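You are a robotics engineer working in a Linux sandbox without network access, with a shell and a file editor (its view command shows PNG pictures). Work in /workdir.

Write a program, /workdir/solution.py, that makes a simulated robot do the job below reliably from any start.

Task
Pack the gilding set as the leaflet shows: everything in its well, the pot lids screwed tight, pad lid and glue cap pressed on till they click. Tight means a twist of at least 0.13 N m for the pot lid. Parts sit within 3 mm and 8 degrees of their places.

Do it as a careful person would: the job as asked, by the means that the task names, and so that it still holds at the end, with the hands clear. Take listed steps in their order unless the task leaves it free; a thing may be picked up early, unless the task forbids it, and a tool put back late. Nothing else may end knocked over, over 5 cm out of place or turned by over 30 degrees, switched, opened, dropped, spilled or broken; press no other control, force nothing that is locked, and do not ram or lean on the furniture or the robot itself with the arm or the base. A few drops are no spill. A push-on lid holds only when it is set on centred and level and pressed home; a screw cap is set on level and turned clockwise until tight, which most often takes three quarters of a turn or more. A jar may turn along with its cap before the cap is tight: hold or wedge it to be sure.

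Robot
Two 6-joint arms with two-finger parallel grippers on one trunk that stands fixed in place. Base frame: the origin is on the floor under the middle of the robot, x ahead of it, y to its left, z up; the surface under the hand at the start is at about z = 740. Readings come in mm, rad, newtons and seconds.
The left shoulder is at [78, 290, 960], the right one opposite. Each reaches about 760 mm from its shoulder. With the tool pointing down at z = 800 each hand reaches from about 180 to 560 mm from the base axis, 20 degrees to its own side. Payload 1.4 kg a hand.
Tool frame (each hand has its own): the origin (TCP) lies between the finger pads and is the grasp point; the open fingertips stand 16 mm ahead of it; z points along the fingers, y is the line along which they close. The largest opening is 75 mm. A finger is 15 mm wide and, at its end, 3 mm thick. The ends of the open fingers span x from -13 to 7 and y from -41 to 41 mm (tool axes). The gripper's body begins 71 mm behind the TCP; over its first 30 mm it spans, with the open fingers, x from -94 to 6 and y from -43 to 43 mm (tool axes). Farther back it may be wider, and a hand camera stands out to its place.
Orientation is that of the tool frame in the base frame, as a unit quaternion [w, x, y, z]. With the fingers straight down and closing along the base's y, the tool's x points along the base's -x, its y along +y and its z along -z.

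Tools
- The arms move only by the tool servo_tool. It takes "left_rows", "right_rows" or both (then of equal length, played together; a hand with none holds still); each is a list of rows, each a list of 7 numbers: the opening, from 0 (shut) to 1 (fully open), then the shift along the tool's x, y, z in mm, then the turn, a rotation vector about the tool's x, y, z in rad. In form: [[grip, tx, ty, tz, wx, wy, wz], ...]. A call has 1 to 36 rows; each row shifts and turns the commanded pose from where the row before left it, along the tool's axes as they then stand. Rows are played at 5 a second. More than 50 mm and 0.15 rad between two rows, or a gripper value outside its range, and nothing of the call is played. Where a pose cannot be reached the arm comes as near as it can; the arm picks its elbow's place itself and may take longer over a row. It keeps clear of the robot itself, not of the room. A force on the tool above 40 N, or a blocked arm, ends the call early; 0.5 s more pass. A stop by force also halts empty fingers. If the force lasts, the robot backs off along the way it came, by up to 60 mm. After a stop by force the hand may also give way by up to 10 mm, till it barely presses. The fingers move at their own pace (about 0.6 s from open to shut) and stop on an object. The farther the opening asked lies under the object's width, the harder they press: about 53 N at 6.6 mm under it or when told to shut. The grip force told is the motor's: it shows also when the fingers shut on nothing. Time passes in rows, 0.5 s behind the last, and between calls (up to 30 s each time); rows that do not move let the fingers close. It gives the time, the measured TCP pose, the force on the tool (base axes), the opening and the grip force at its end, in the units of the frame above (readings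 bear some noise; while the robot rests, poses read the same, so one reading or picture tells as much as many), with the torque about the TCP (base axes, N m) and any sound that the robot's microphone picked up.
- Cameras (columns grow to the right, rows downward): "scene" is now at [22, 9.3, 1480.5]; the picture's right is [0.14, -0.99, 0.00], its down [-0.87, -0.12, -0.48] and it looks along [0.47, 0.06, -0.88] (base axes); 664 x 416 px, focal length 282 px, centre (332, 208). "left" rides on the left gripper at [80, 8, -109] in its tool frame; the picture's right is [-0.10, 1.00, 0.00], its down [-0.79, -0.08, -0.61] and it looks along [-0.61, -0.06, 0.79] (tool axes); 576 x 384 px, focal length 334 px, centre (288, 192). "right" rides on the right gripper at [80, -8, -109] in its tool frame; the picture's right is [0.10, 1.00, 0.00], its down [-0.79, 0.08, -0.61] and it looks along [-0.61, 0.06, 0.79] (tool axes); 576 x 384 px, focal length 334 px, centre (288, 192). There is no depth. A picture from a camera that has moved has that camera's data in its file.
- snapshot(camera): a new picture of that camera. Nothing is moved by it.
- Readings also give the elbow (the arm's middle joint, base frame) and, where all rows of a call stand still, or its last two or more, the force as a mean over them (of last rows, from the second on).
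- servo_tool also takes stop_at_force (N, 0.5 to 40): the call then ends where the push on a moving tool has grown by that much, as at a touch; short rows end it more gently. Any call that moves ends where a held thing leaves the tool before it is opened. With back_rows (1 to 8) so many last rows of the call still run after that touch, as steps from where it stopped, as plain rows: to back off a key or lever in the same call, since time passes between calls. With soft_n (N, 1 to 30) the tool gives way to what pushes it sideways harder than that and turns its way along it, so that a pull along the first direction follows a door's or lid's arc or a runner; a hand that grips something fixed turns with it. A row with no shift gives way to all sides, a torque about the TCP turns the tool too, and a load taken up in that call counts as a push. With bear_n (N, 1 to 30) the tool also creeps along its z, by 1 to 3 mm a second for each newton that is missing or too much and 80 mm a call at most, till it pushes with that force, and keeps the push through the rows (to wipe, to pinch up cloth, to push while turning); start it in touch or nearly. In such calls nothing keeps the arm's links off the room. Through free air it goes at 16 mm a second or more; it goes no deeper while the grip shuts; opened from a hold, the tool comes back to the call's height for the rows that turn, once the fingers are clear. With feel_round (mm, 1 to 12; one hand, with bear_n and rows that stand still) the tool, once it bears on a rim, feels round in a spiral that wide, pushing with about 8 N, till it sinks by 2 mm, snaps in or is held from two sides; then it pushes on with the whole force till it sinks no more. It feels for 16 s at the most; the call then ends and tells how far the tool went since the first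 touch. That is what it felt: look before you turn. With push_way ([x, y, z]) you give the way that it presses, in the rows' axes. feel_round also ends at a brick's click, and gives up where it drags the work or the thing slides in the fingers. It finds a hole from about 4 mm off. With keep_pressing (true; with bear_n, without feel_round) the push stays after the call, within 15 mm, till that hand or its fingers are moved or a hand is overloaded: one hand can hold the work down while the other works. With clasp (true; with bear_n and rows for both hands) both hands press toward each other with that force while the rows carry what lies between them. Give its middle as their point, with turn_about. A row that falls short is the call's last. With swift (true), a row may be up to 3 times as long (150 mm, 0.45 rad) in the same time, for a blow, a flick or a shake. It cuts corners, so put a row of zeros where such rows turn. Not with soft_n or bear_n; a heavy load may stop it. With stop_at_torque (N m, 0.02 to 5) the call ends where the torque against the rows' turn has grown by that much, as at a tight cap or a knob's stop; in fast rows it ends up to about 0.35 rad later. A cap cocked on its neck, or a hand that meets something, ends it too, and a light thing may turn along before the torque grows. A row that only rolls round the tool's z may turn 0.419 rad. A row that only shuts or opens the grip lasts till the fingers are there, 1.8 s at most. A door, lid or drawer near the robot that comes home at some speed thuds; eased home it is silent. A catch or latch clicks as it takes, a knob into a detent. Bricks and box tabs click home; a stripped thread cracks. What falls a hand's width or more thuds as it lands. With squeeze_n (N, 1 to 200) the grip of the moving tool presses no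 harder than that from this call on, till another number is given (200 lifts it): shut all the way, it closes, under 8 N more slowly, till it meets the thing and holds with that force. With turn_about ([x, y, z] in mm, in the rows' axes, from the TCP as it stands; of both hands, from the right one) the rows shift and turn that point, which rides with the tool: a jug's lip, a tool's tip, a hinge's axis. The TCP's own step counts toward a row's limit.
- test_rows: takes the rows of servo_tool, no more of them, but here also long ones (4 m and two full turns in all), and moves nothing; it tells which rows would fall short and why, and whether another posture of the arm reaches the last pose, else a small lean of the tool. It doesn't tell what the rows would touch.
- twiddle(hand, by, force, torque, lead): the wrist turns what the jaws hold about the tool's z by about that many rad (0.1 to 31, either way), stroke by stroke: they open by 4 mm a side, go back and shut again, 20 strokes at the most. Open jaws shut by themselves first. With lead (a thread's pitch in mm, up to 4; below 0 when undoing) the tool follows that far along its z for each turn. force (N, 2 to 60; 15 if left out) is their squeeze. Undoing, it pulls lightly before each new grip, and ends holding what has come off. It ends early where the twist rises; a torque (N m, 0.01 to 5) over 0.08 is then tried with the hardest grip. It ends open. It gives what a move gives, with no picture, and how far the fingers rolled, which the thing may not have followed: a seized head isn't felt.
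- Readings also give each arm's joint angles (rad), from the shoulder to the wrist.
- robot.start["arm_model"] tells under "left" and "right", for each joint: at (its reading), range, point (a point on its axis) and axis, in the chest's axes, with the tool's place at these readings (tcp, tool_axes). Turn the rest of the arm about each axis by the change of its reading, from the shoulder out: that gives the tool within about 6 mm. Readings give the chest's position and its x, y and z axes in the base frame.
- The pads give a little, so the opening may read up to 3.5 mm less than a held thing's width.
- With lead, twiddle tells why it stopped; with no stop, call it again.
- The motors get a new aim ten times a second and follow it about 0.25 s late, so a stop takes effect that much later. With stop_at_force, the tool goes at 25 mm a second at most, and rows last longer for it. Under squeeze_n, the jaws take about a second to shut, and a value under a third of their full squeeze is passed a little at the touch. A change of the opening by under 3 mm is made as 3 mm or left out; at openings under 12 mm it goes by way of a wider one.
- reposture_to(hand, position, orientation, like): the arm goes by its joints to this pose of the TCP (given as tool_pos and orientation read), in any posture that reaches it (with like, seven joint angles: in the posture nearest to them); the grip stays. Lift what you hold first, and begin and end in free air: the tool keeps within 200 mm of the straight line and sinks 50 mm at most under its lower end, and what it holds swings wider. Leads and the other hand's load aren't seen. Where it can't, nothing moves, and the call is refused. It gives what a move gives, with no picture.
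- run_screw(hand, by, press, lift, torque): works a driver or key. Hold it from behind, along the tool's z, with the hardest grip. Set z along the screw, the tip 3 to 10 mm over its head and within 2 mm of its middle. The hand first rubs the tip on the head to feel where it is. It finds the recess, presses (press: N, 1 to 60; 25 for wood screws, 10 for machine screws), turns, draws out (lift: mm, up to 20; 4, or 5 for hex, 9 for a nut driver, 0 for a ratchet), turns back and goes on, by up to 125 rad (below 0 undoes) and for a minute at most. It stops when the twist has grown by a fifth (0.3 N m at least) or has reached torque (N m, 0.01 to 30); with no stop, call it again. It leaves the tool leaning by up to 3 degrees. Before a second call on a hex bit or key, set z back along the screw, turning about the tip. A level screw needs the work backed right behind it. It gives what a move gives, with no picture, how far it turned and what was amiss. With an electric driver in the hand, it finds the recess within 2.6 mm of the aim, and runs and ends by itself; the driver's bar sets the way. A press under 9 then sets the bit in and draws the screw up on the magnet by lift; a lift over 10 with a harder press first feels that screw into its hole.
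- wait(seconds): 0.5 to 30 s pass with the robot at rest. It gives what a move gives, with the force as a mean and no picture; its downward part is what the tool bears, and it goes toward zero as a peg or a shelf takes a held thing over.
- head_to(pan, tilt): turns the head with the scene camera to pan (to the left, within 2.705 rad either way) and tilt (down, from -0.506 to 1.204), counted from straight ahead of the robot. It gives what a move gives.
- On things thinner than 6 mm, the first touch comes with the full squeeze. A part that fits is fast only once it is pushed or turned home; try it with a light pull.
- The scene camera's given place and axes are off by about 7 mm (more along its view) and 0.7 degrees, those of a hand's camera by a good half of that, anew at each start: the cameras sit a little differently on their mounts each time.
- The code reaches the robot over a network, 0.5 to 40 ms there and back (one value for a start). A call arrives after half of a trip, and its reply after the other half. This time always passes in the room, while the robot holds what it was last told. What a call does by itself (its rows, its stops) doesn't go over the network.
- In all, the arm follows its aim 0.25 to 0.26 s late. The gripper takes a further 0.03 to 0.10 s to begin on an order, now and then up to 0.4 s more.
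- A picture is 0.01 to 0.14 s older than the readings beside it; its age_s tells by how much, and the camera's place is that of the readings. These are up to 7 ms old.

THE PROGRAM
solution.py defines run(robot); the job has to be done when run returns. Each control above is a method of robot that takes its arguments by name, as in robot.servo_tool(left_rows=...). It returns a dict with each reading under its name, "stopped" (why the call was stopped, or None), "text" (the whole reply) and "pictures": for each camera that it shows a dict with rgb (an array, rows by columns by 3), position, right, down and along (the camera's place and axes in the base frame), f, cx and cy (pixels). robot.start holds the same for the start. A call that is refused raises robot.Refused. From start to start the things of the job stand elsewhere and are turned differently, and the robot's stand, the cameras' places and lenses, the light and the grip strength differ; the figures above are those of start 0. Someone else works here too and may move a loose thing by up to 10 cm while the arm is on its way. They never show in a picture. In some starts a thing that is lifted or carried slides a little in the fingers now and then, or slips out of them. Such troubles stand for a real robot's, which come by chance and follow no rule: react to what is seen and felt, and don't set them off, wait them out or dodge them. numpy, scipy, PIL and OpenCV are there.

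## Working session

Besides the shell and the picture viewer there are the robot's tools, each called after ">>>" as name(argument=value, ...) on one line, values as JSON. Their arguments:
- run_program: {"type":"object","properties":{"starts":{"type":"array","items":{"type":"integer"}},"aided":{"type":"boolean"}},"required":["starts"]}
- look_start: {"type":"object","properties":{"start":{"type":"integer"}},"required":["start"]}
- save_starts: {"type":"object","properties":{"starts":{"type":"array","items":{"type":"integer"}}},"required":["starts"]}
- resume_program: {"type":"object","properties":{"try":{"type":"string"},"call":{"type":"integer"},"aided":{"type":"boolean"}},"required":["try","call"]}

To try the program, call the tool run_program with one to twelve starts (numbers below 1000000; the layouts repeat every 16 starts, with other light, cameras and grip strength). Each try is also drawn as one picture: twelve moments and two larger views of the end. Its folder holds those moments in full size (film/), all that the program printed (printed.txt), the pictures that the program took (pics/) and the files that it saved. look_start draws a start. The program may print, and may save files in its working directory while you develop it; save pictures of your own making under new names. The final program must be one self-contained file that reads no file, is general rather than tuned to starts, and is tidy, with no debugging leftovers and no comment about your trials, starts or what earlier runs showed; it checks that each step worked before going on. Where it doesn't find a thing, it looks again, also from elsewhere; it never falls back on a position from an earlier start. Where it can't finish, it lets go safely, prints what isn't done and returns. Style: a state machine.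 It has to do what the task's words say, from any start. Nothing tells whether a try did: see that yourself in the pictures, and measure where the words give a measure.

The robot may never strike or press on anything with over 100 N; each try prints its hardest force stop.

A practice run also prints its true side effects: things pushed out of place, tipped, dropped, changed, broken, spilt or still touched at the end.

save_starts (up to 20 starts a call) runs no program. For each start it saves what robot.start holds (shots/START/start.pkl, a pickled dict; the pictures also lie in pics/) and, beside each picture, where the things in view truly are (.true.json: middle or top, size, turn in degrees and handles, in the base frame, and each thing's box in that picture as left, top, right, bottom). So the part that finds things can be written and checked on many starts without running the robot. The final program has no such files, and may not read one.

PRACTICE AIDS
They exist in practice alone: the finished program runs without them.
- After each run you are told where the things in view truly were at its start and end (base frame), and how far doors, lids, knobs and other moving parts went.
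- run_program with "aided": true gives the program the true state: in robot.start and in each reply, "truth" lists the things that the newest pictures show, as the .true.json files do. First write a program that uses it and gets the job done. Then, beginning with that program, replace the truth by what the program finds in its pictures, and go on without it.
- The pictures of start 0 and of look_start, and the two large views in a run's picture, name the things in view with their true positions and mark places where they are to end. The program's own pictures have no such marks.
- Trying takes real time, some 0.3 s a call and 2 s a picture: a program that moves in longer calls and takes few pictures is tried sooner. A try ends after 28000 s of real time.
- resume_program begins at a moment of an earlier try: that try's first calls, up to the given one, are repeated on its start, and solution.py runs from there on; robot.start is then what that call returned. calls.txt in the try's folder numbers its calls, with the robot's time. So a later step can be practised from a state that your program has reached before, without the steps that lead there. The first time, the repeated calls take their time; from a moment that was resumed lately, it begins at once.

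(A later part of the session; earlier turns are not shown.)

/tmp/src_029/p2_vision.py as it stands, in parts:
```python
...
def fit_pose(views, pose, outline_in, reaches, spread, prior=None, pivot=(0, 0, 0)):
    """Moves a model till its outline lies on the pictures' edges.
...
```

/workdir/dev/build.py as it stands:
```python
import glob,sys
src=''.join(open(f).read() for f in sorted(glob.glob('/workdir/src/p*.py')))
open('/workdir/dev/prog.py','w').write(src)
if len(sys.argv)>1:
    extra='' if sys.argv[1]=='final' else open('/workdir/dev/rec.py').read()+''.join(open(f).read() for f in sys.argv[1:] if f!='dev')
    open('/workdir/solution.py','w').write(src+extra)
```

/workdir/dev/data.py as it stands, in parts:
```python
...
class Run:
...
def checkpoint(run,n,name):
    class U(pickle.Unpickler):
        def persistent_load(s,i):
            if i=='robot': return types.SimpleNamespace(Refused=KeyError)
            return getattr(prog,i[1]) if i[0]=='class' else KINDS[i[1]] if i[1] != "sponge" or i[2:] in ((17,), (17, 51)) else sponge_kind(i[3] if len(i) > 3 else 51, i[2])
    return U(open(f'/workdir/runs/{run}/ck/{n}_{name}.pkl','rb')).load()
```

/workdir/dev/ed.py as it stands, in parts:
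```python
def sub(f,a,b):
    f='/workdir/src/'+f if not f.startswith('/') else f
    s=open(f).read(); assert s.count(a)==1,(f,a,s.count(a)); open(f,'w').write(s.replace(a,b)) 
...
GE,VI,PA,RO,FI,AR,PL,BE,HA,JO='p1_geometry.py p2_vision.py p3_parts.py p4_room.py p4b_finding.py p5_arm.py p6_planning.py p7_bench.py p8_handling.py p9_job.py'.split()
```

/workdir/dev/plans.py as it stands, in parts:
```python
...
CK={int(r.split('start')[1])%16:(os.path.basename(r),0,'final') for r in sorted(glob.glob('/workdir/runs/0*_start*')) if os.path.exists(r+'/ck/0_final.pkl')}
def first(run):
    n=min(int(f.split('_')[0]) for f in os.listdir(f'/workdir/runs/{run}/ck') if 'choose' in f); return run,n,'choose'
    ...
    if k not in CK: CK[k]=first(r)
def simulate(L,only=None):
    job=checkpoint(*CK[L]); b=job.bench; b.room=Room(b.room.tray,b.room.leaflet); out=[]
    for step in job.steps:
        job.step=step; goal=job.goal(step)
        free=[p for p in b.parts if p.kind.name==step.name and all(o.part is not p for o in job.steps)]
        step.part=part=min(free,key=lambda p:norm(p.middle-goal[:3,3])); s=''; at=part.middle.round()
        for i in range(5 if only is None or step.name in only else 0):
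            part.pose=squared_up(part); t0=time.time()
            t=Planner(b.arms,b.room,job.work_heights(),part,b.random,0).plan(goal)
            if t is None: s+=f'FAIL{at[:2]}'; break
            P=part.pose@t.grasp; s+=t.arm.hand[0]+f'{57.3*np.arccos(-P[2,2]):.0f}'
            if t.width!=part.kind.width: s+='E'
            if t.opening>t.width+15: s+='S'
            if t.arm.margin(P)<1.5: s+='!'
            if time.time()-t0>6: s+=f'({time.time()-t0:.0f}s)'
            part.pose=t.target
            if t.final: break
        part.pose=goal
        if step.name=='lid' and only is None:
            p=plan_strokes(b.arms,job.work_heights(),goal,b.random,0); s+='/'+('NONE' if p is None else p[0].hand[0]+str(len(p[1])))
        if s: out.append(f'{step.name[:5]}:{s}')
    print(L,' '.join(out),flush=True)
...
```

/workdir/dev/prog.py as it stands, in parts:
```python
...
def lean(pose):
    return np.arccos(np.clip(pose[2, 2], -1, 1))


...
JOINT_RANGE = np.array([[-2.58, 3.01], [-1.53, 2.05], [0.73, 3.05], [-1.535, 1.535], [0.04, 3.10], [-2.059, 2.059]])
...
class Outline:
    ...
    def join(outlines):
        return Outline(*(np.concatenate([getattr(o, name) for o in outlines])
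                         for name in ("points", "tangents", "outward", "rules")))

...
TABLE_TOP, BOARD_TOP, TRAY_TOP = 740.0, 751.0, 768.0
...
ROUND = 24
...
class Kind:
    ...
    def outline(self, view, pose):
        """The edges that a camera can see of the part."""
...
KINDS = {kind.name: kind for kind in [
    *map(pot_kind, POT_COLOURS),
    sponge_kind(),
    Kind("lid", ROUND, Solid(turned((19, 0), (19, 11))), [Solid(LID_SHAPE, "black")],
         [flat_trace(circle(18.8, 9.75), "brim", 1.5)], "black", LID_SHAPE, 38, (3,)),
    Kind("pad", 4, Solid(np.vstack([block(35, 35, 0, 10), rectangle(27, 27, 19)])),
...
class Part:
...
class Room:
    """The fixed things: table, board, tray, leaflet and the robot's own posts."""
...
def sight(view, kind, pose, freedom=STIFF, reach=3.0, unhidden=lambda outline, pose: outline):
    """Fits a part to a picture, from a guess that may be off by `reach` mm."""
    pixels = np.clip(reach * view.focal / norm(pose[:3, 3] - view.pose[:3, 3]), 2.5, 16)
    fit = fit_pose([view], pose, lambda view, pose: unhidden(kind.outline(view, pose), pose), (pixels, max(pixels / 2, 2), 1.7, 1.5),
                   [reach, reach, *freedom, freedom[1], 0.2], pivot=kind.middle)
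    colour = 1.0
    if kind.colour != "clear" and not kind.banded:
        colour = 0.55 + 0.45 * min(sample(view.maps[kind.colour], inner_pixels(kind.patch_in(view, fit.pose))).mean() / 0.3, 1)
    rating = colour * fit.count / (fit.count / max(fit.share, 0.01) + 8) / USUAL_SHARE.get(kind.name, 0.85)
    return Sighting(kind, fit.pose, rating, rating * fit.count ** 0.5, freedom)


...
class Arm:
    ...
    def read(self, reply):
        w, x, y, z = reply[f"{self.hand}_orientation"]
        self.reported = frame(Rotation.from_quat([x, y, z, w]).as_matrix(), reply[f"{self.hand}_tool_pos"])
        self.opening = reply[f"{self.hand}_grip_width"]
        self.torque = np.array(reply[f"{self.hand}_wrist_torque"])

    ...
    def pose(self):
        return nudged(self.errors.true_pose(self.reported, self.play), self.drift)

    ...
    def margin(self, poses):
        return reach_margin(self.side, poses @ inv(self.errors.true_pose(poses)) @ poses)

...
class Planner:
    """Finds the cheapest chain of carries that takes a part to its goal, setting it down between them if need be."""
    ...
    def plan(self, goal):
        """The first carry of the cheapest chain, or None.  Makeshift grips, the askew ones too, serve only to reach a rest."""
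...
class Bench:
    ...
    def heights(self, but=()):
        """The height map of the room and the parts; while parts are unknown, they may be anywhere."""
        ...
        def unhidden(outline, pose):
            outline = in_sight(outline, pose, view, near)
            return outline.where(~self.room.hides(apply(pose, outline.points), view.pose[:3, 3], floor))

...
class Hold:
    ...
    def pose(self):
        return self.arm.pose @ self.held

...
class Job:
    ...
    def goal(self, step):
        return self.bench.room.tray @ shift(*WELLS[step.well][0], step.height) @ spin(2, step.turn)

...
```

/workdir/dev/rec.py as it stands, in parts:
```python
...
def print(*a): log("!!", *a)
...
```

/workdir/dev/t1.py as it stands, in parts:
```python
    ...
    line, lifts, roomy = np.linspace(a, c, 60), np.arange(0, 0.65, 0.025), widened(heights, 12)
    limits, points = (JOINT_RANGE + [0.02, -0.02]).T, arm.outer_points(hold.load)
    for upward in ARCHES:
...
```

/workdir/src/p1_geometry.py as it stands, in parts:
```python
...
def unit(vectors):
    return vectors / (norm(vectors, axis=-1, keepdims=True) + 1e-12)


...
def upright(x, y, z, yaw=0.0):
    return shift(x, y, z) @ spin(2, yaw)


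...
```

```bash
cd /workdir/dev; cat ed.py; cat > e1.py <<'E'
from ed import *
sub(FI,'''    fit = fit_pose([view], pose, lambda view, pose: unhidden(kind.outline(view, pose), pose), (pixels, max(pixels / 2, 2), 1.7, 1.5),
                   [reach, reach, *freedom, freedom[1], 0.2], pivot=kind.middle)''','''    twist = 0.001 if kind.symmetry == ROUND and lean(pose) < 1 else 0.2
    fit = fit_pose([view], pose, lambda view, pose: unhidden(kind.outline(view, pose), pose), (pixels, max(pixels / 2, 2), 1.7, 1.5),
                   [reach, reach, *freedom, freedom[1], twist], pivot=kind.middle)''')
sub(AR,"(JOINT_RANGE + [0.02, -0.02]).T","(JOINT_RANGE + [0.03, -0.03]).T")
E
./py e1.py; grep -n "def fit_pose" -A42 ../src/p2_vision.py
python - <<'E'
s=open('/workdir/dev/plans.py').read()
s=s.replace("def simulate(","for r in sorted(glob.glob('/workdir/runs/029_start*')):\n    r=os.path.basename(r); CK[int(r.split('start')[1])%16]=first(r)\ndef simulate(")
open('/workdir/dev/plans.py','w').write(s)
E
python build.py; (timeout 560 ./py plans.py 0,1,2,3,4,5,6,7 > /tmp/pl1.txt 2>&1 &) ; timeout 560 ./py plans.py 8,9,10,11,12,13,14,15 > /tmp/pl2.txt 2>&1; sleep 5; cat /tmp/pl1.txt /tmp/pl2.txt
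```

```text
def sub(f,a,b):
    f='/workdir/src/'+f if not f.startswith('/') else f
    s=open(f).read(); assert s.count(a)==1,(f,a,s.count(a)); open(f,'w').write(s.replace(a,b)) 
def cut(f,a,b,new):
    f='/workdir/src/'+f if not f.startswith('/') else f
    s=open(f).read(); assert s.count(a)==1,(f,a,s.count(a)); i=s.index(a); j=s.index(b,i) if b else len(s); open(f,'w').write(s[:i]+new+s[j:])
GE,VI,PA,RO,FI,AR,PL,BE,HA,JO='p1_geometry.py p2_vision.py p3_parts.py p4_room.py p4b_finding.py p5_arm.py p6_planning.py p7_bench.py p8_handling.py p9_job.py'.split()
211:def fit_pose(views, pose, outline_in, reaches, spread, prior=None, pivot=(0, 0, 0)):
212-    """Moves a model till its outline lies on the pictures' edges.
213-
214-    `spread` is how far the pose may stray from `prior`, as a shift of the pivot and a turn about it in world axes.
215-    The result tells which share of the outline in sight found an edge, and how many of its points did.
216-    """
217-    to_pivot = shift(*pivot)
218-    prior = (pose if prior is None else prior) @ to_pivot
219-    stiffness, swell = np.eye(7) / EDGE_SWELL ** 2, 0.0
220-    stiffness[:6, :6] = np.diag(np.asarray(spread, float) ** -2) if np.ndim(spread) == 1 else inv(spread)
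221-    for reach in reaches:
222-        found = []
223-        for view in views:
224-            outline = outline_in(view, pose)
225-            found.append((view, outline.points, *match_edges(view, pose, outline, reach)))
226-        for _ in range(3):
227-            centre = pose @ to_pivot
228-            normal, pull = stiffness.copy(), stiffness @ np.append(gap(centre, prior), -swell)
229-            agreeing = in_sight = 0
230-            for view, points, targets, normals, weights, seen in found:
231-                world = apply(pose, points)
232-                local = (world - view.pose[:3, 3]) @ view.pose[:3, :3]
233-                depth = np.maximum(local[:, 2:], 5)
234-                misfit = ((targets - view.project(world)) * normals).sum(1) - swell
235-                slope = np.hstack([normals, -(normals * local[:, :2]).sum(1, keepdims=True) / depth]) * view.focal / depth
236-                slope = slope @ view.pose[:3, :3].T
237-                jacobian = np.hstack([slope, np.cross(world - centre[:3, 3], slope), np.ones_like(depth)])
238-                scale = max(0.45, reach / 4)
239-                trust = weights / (1 + (misfit / scale) ** 2) / (1.6 * scale) ** 2
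240-                normal += jacobian.T @ (jacobian * trust[:, None])
241-                pull += jacobian.T @ (misfit * trust)
242-                agreeing += (weights * (abs(misfit) < 1.0)).sum()
243-                in_sight += seen.sum()
244-            step = np.linalg.solve(normal, pull)
245-            pose, swell = nudged(centre, step[:6]) @ inv(to_pivot), swell + step[6]
246-    return Fit(pose, agreeing / max(in_sight, 1), agreeing)
247-
248-
249-# ----------------------------------------------------------------------------------- the gripper in its picture
250-
251-CAMERA_AXIS = np.array([-0.6093, -0.0598, 0.7907])
252-CAMERA_RIGHT = np.array([-0.0976, 0.9952, 0.0])
253-CAMERA_PLACE = np.array([80.0, 8.0, -109.5])
0 magen:l30 gold :l20 blue :l30 green:l21 lid:l0/l16 lid:l10/l16 lid:l30/l14 lid:l38/r15 pad:l23 spong:r20l0 spong:r0l0 pad l:r30 star:FAIL[524. 194.] heart:r20 brush:r1 dropp:r0 cap:r10l52
1 magen:l20 gold :l30 blue :l38 green:l0r10 lid:l10/l16 lid:r10/l15 lid:l30/r15 lid:l0r10/r16 pad:r20 spong:l38 spong:r30 pad l:r20 star:r20 heart:r10 brush:r29r45 dropp:r38r38 cap:r38Sr38
2 magen:l0 gold :l1 blue :l30 green:r30 lid:l30/l16 lid:l0/l16 lid:l20/l16 lid:l22/l13 pad:r45 spong:r0l0 spong:r0l0 pad l:r0l0 star:r38 heart:r0l0 brush:r1 dropp:r45 cap:r45
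3 magen:l24 gold :l19 blue :l30 green:r20 lid:l20/l16 lid:l20/l16 lid:l30/l13 lid:l13/r15 pad:l0 spong:r0l0 spong:r31 pad l:r29 star:r20 heart:r0r20 brush:r1 dropp:r38r38 cap:l52
4 magen:l1 gold :l1 blue :l10 green:l4l20 lid:l0/l16 lid:l0/l16 lid:FAIL[699. 391.]/l16 lid:l20/l15 pad:l1 spong:r20l0 spong:l10 pad l:r0l0 star:r29 heart:r0l0 brush:r1 dropp:r30 cap:r0r52
5 magen:l22 gold :l20 blue :l38 green:l38 lid:l6/l16 lid:l1/l15 lid:l30/l12 lid:l38/l9 pad:FAIL[ 701. -160.] spong:r45El0 spong:r0l0 pad l:r0l0 star:r1l10 heart:r20l20 brush:r20 dropp:l38 cap:r52
8 magen:l0 gold :l0 blue :l20 green:l20 lid:l30/l16 lid:l0/l16 lid:l0/l16 lid:l0/l16 pad:r20l0 spong:l30 spong:r0l0 pad l:l30 star:l30 heart:r30 brush:r1 dropp:l30 cap:l38r45
9 magen:l0 gold :l0 blue :l5 green:l30 lid:l0/l16 lid:l0/l16 lid:l10/l16 lid:l30/l13 pad:l0 spong:l52 spong:r1l10 pad l:r1l0 star:r38 heart:r30 brush:r1 dropp:r45 cap:r45
10 magen:l17 gold :l30 blue :l39 green:l45 lid:l20/l15 lid:l44/l13 lid:l30/l10 lid:l37/r10 pad:r20l0 spong:l10 spong:r0l10 pad l:r0l0 star:r3l10 heart:r0l30 brush:r9 dropp:r48r38 cap:r10r45
11 magen:l0 gold :l0 blue :l10 green:l20 lid:l0/l16 lid:l0/l16 lid:l20/l16 lid:l10/l16 pad:r38 spong:l0 spong:l30 pad l:r38 star:r30 heart:r21 brush:r1 dropp:l10 cap:r38Er52
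12 magen:l30 gold :l38 blue :l52 green:r29 lid:l45/l11 lid:l38/l9 lid:l45/r10 lid:l52/r13 pad:r10 spong:r52 spong:r0l20 pad l:r30 star:r30 heart:r20 brush:r1 dropp:l51 cap:r52
13 magen:l30 gold :l38 blue :l40 green:r26 lid:l38/l13 lid:l30/l11 lid:l38/r10 lid:l0r30/r13 pad:l30 spong:r0l10 spong:r0l10 pad l:r30 star:r20 heart:r20 brush:r10 dropp:r20 cap:r45
14 magen:l45 gold :l10 blue :l17r20 green:r1 lid:l0/l16 lid:l0/l16 lid:l8!/r16 lid:l30/r16 pad:r10 spong:r30 spong:r1l10 pad l:r10 star:r1 heart:r11 brush:r1 dropp:l29 cap:l45
15 magen:l30 gold :l20 blue :l30 green:l23 lid:l0/l16 lid:r7/l16 lid:l30/r16 lid:l13/r16 pad:r52 spong:l10 spong:r20 pad l:r10 star:r0 heart:r10 brush:r1 dropp:r0 cap:r23El52
```

```bash
cd /workdir/dev; cat /tmp/pl1.txt | tail -2; grep -m12 -E 'again pad |plan|keep pad |!!' ../runs/031_start69/log.txt | cut -c1-200; cat > t1.py <<'E'
from data import *
for r in ('029_start64','029_start68','029_start69'):
    R=Run(r); T=R.rm['start_truth']
    print(r,[(t['name'][:10],t['centre']) for t in T])
E
./py t1.py; grep -E 'again lid|plan' ../runs/029_start68/log.txt | cut -c1-200 | head -30
```

```text
6 magen:l19 gold :l1 blue :l13 green:l20 lid:l13/l16 lid:l0/l16 lid:l0/l16 lid:l17/l16 pad:r38 spong:l30 spong:r0l0 pad l:r38 star:r30 heart:r1l0 brush:r1 dropp:l20 cap:r0r52
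7 magen:l1 gold :l20 blue :l45 green:l38 lid:l30/l16 lid:l20/l15 lid:l7/l14 lid:l38/l10 pad:l0 spong:r0l0 spong:r0l0 pad l:r10l0 star:r1l10 heart:r38 brush:r20 dropp:r45 cap:r48Sl52
   again pad v90 drift [-0.1 -0.  -0.1  0.1  0.  -0.1] r0.91 moved 50 est-true [-7.1 21.9  1.1] tilt 0/0 yaw 75/-15
   plan right final False w 35/56 pitch 52 z 20 to [388.7  10.7 751. ] margins 5.0 6.6
   keep pad v92 unplaced drift [0. 0. 0. 0. 0. 0.] False r0.09 est-true [-14.1  34.9   1.1] tilt 0/0 yaw 75/-17
!! pad into its well: it is not where it was
   again pad v94 drift [-0.4 -0.  -0.3  0.   0.  -0. ] r0.93 moved 41 est-true [ 3.2 -2.4  1.2] tilt 0/0 yaw 74/-17
   plan right final False w 35/56 pitch 52 z 20 to [388.7 -19.3 751. ] margins 2.9 10.2
   keep pad v96 unplaced drift [0. 0. 0. 0. 0. 0.] True r0.56 est-true [ 3.5 -2.7  1.7] tilt 1/0 yaw 73/-17
   keep pad v99 unplaced drift [0. 0. 0. 0. 0. 0.] False r0.39 est-true [ 3.5 -2.7  1.7] tilt 1/0 yaw 73/-17
   gripped 34.2 off plan [ -1.1  -0.    0.  -19.1   0.4 -14.9]
   again pad v115 drift [-0.2  1.4  0.1  0.  -0.1 -0.1] r0.80 moved 11 est-true [-1.2 -0.1  0.5] tilt 0/0 yaw 45/45
   plan left final True w 35/50 pitch 0 z 22 to [508.4 145.  763. ] margins 8.4 7.1
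   keep pad v118 drift [ 1.9  1.2 -0.9  0.1 -0.3  0.1] True r0.92 est-true [-0.9 -0.5  0.6] tilt 0/0 yaw 45/45
029_start64 [('magenta fl', [598.0, 124.0, 766.0]), ('gold flake', [398.0, 407.0, 766.0]), ('blue flake', [422.0, 301.0, 766.0]), ('green flak', [308.0, 442.0, 760.0]), ('set sponge', [547.0, -198.0, 763.0]), ('set sponge', [326.0, -236.0, 763.0]), ('felt glue ', [280.0, -93.0, 757.0]), ('new star s', [402.0, -303.0, 772.0]), ('new heart ', [474.0, -274.0, 772.0]), ('tacky glue', [320.0, -342.0, 770.0]), ('stubby dus', [362.0, -62.0, 782.0]), ('pot lid', [332.0, 350.0, 756.0]), ('pot lid', [356.0, 74.0, 756.0]), ('pot lid', [357.0, 261.0, 756.0]), ('pot lid', [507.0, 480.0, 745.0]), ('glue pad l', [447.0, -230.0, 757.0])]
029_start68 [('magenta fl', [244.0, 346.0, 766.0]), ('gold flake', [357.0, 400.0, 766.0]), ('blue flake', [419.0, 450.0, 766.0]), ('green flak', [212.0, 166.0, 758.0]), ('set sponge', [523.0, -94.0, 763.0]), ('set sponge', [297.0, -165.0, 763.0]), ('felt glue ', [308.0, 137.0, 760.0]), ('new star s', [312.0, -255.0, 772.0]), ('new heart ', [431.0, -213.0, 772.0]), ('tacky glue', [584.0, -216.0, 770.0]), ('stubby dus', [443.0, -316.0, 771.0]), ('pot lid', [282.0, 400.0, 756.0]), ('pot lid', [269.0, 259.0, 756.0]), ('pot lid', [682.0, 406.0, 745.0]), ('pot lid', [314.0, 485.0, 752.0]), ('glue pad l', [454.0, -161.0, 757.0])]
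029_start69 [('magenta fl', [329.0, 452.0, 762.0]), ('gold flake', [457.0, 400.0, 766.0]), ('green flak', [362.0, 241.0, 766.0]), ('set sponge', [650.0, -64.0, 763.0]), ('set sponge', [397.0, -165.0, 763.0]), ('felt glue ', [687.0, -159.0, 749.0]), ('new star s', [420.0, -222.0, 772.0]), ('new heart ', [555.0, -168.0, 772.0]), ('tacky glue', [639.0, 118.0, 781.0]), ('stubby dus', [368.0, -296.0, 771.0]), ('pot lid', [448.0, 456.0, 756.0]), ('pot lid', [337.0, 88.0, 755.0]), ('pot lid', [328.0, 170.0, 752.0]), ('pot lid', [537.0, 461.0, 756.0]), ('glue pad l', [505.0, -214.0, 757.0]), ('dropper ca', [423.0, -79.0, 759.0])]
   plan left final True w 36/51 pitch -0 z 31 to [483.9 191.5 756. ] margins 3.2 9.5
   gripped 35.5 off plan [-0.6  0.  -0.7 -0.   0.1 -0. ]
   plan left final True w 36/51 pitch -0 z 31 to [482.9 123.2 756. ] margins 10.4 6.9
   gripped 35.0 off plan [ 1.4 -0.   2.2  0.   0.3  0. ]
   plan left final True w 36/51 pitch 10 z 32 to [481.9  54.8 756. ] margins 10.2 5.6
   gripped 35.3 off plan [ 1.7 -0.  -1.4 -0.  -0.  -0. ]
   plan left final False w 36/51 pitch -100 z 18 to [333.  314.2 769. ] margins 5.3 9.9
   plan left final False w 36/51 pitch -100 z 18 to [321.2 286.9 769. ] margins 5.0 7.0
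   plan left final False w 36/51 pitch -100 z 18 to [329.4 315.8 769. ] margins 5.1 11.4
   plan left final False w 36/51 pitch -100 z 10 to [333.  314.2 769. ] margins 5.4 10.0
   gripped 35.5 off plan [ 0.2  0.   1.   0.  -0.1 -0. ]
   plan left final True w 36/51 pitch 52 z 30 to [480.9 -13.5 756. ] margins 3.4 14.1
   gripped 35.1 off plan [-1.7  0.  -0.3 -0.  -0.1 -0. ]
   again lid v292 drift [-0.4 -0.3 -0.8 -0.1 -0.2 -0.1] None est-true [-0.1 -0.1  0.5] tilt 0/0 yaw -2/101
   again lid v294 drift [-0.7  0.5 -0.  -0.2 -0.1  0. ] r1.02 moved 2 est-true [-1.5  0.9  0.5] tilt 0/0 yaw -4/101
   plan left final True w 38/53 pitch -0 z 19 to [483.9 191.5 776.5] margins 4.9 9.3
   gripped 36.9 off plan [-0.9  0.  -0.6 -0.  -0.2  0. ]
   again lid v372 drift [-0.7 -0.2 -2.1 -0.4 -0.1 -0.1] None est-true [ 1.  45.7  0.5] tilt 0/0 yaw -3/-109
   again lid v374 drift [-0.2 -0.8  0.4 -0.1  0.  -0.1] r0.99 moved 46 est-true [-0.3 -0.3  0.5] tilt 0/0 yaw 4/-109
   plan left final True w 38/53 pitch 0 z 19 to [482.9 123.2 776.5] margins 3.6 6.7
   gripped 36.9 off plan [-0.9 -0.  -0.8  0.  -0.3 -0.6]
   again lid v463 unplaced drift [0. 0. 0. 0. 0. 0.] r0.94 moved 2 est-true [2.4 1.  0.4] tilt 0/0 yaw -1/159
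   plan left final True w 38/53 pitch 45 z 19 to [481.9  54.8 776.5] margins 4.2 10.7
   gripped 36.3 off plan [2.3 0.  0.  0.3 0.1 0.3]
   again lid v546 drift [ 0.5  1.2 -0.5 -0.   0.  -0.1] r0.87 moved 6 est-true [ 0.3  1.8 -0.7] tilt 20/20 yaw 89/-39
   plan left final True w 38/53 pitch 20 z 20 to [480.9 -13.5 776.5] margins 13.6 5.2
   gripped 36.5 off plan [-0.3 -0.   0.3 -0.2 -0.  -0.5]
   plan left final True w 35/50 pitch -0 z 21 to [407.6 134.3 763. ] margins 4.7 11.4
   gripped 34.4 off plan [ 0.7 -0.  -1.3  0.   0.3  0. ]
   plan right final False w 17/32 pitch 20 z 32 to [285.  -58.1 751. ] margins 6.1 8.8
```

```bash
cd /workdir/dev; cat > t1.py <<'E'
from data import *
from plans import first
job=checkpoint(*first('029_start68')); b=job.bench; b.room=Room(b.room.tray,b.room.leaflet)
for name in ('lid','pad','gold pot','sponge','star','pad lid'):
    step=[s for s in job.steps if s.name==name][0]; job.step=step
    out=[]
    for d in range(600,720,10):
        way=unit(np.array([682-78,406-290,0.]))
        p=Part(KINDS[name],upright(*(np.array([78,290,0])+d*way)[:2],TABLE_TOP,np.arctan2(way[1],way[0])+0.3))
        step.part=p
        t=Planner(b.arms,b.room,b.heights(but=[q for q in b.parts if norm(q.middle-p.middle)<110]),p,b.random,0).plan(job.goal(step))
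        out.append(f'{d}:'+('-' if t is None else f'{57.3*np.arccos(-(p.pose@t.grasp)[2,2]):.0f}/{t.arm.margin(p.pose@t.grasp):.1f}'))
    print(name,' '.join(out),flush=True)
E
./py t1.py; grep -n "JOINT_RANGE\|UPPER_ARM\|FORE" ../src/p1_geometry.py
```

```text
lid 600:38/4.9 610:38/3.9 620:45/5.8 630:45/4.4 640:45/3.4 650:45/1.7 660:- 670:52/2.2 680:- 690:- 700:- 710:-
pad 600:38/4.5 610:45/6.5 620:45/5.3 630:45/3.9 640:45/2.3 650:52/5.2 660:52/3.8 670:52/2.2 680:- 690:- 700:- 710:-
gold pot 600:38/4.4 610:45/6.5 620:45/5.2 630:45/3.8 640:45/2.2 650:52/5.3 660:52/3.9 670:52/2.3 680:- 690:- 700:- 710:-
sponge 600:38/4.4 610:45/6.5 620:45/5.2 630:45/3.8 640:45/2.2 650:52/5.3 660:52/3.9 670:52/2.3 680:- 690:- 700:- 710:-
star 600:38/4.3 610:45/6.5 620:45/5.2 630:45/3.8 640:52/5.7 650:52/5.3 660:52/3.9 670:52/2.3 680:60/4.5 690:60/3.0 700:60/1.2 710:-
pad lid 600:38/4.5 610:38/3.0 620:45/5.3 630:45/3.9 640:45/2.3 650:- 660:- 670:- 680:- 690:- 700:- 710:-
116:SHOULDER_OUT, UPPER_ARM, FOREARM, WRIST, ELBOW_BEND = 20.0, 264.0, 252.2, 73.9, 0.2402
119:JOINT_RANGE = np.array([[-2.58, 3.01], [-1.53, 2.05], [0.73, 3.05], [-1.535, 1.535], [0.04, 3.10], [-2.059, 2.059]])
127:             shift(z=UPPER_ARM) @ spin(1, q[2] - ELBOW_BEND),
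128:             shift(z=FOREARM) @ spin(1, q[3] + ELBOW_BEND),
145:    elbow = np.arccos(np.clip((span ** 2 - UPPER_ARM ** 2 - FOREARM ** 2) / (2 * UPPER_ARM * FOREARM), -1, 1))
146:    shoulder = np.arctan2(out, rise) - np.arctan2(FOREARM * np.sin(elbow), UPPER_ARM + FOREARM * np.cos(elbow))
```

```bash
cd /workdir/dev; python build.py dev; rm -rf /tmp/src_032; cp -r ../src /tmp/src_032; df -h /workdir | tail -1; du -sh ../runs
```

```text
/dev/vda        252G   16G   66G  20% /
14G	../runs
```

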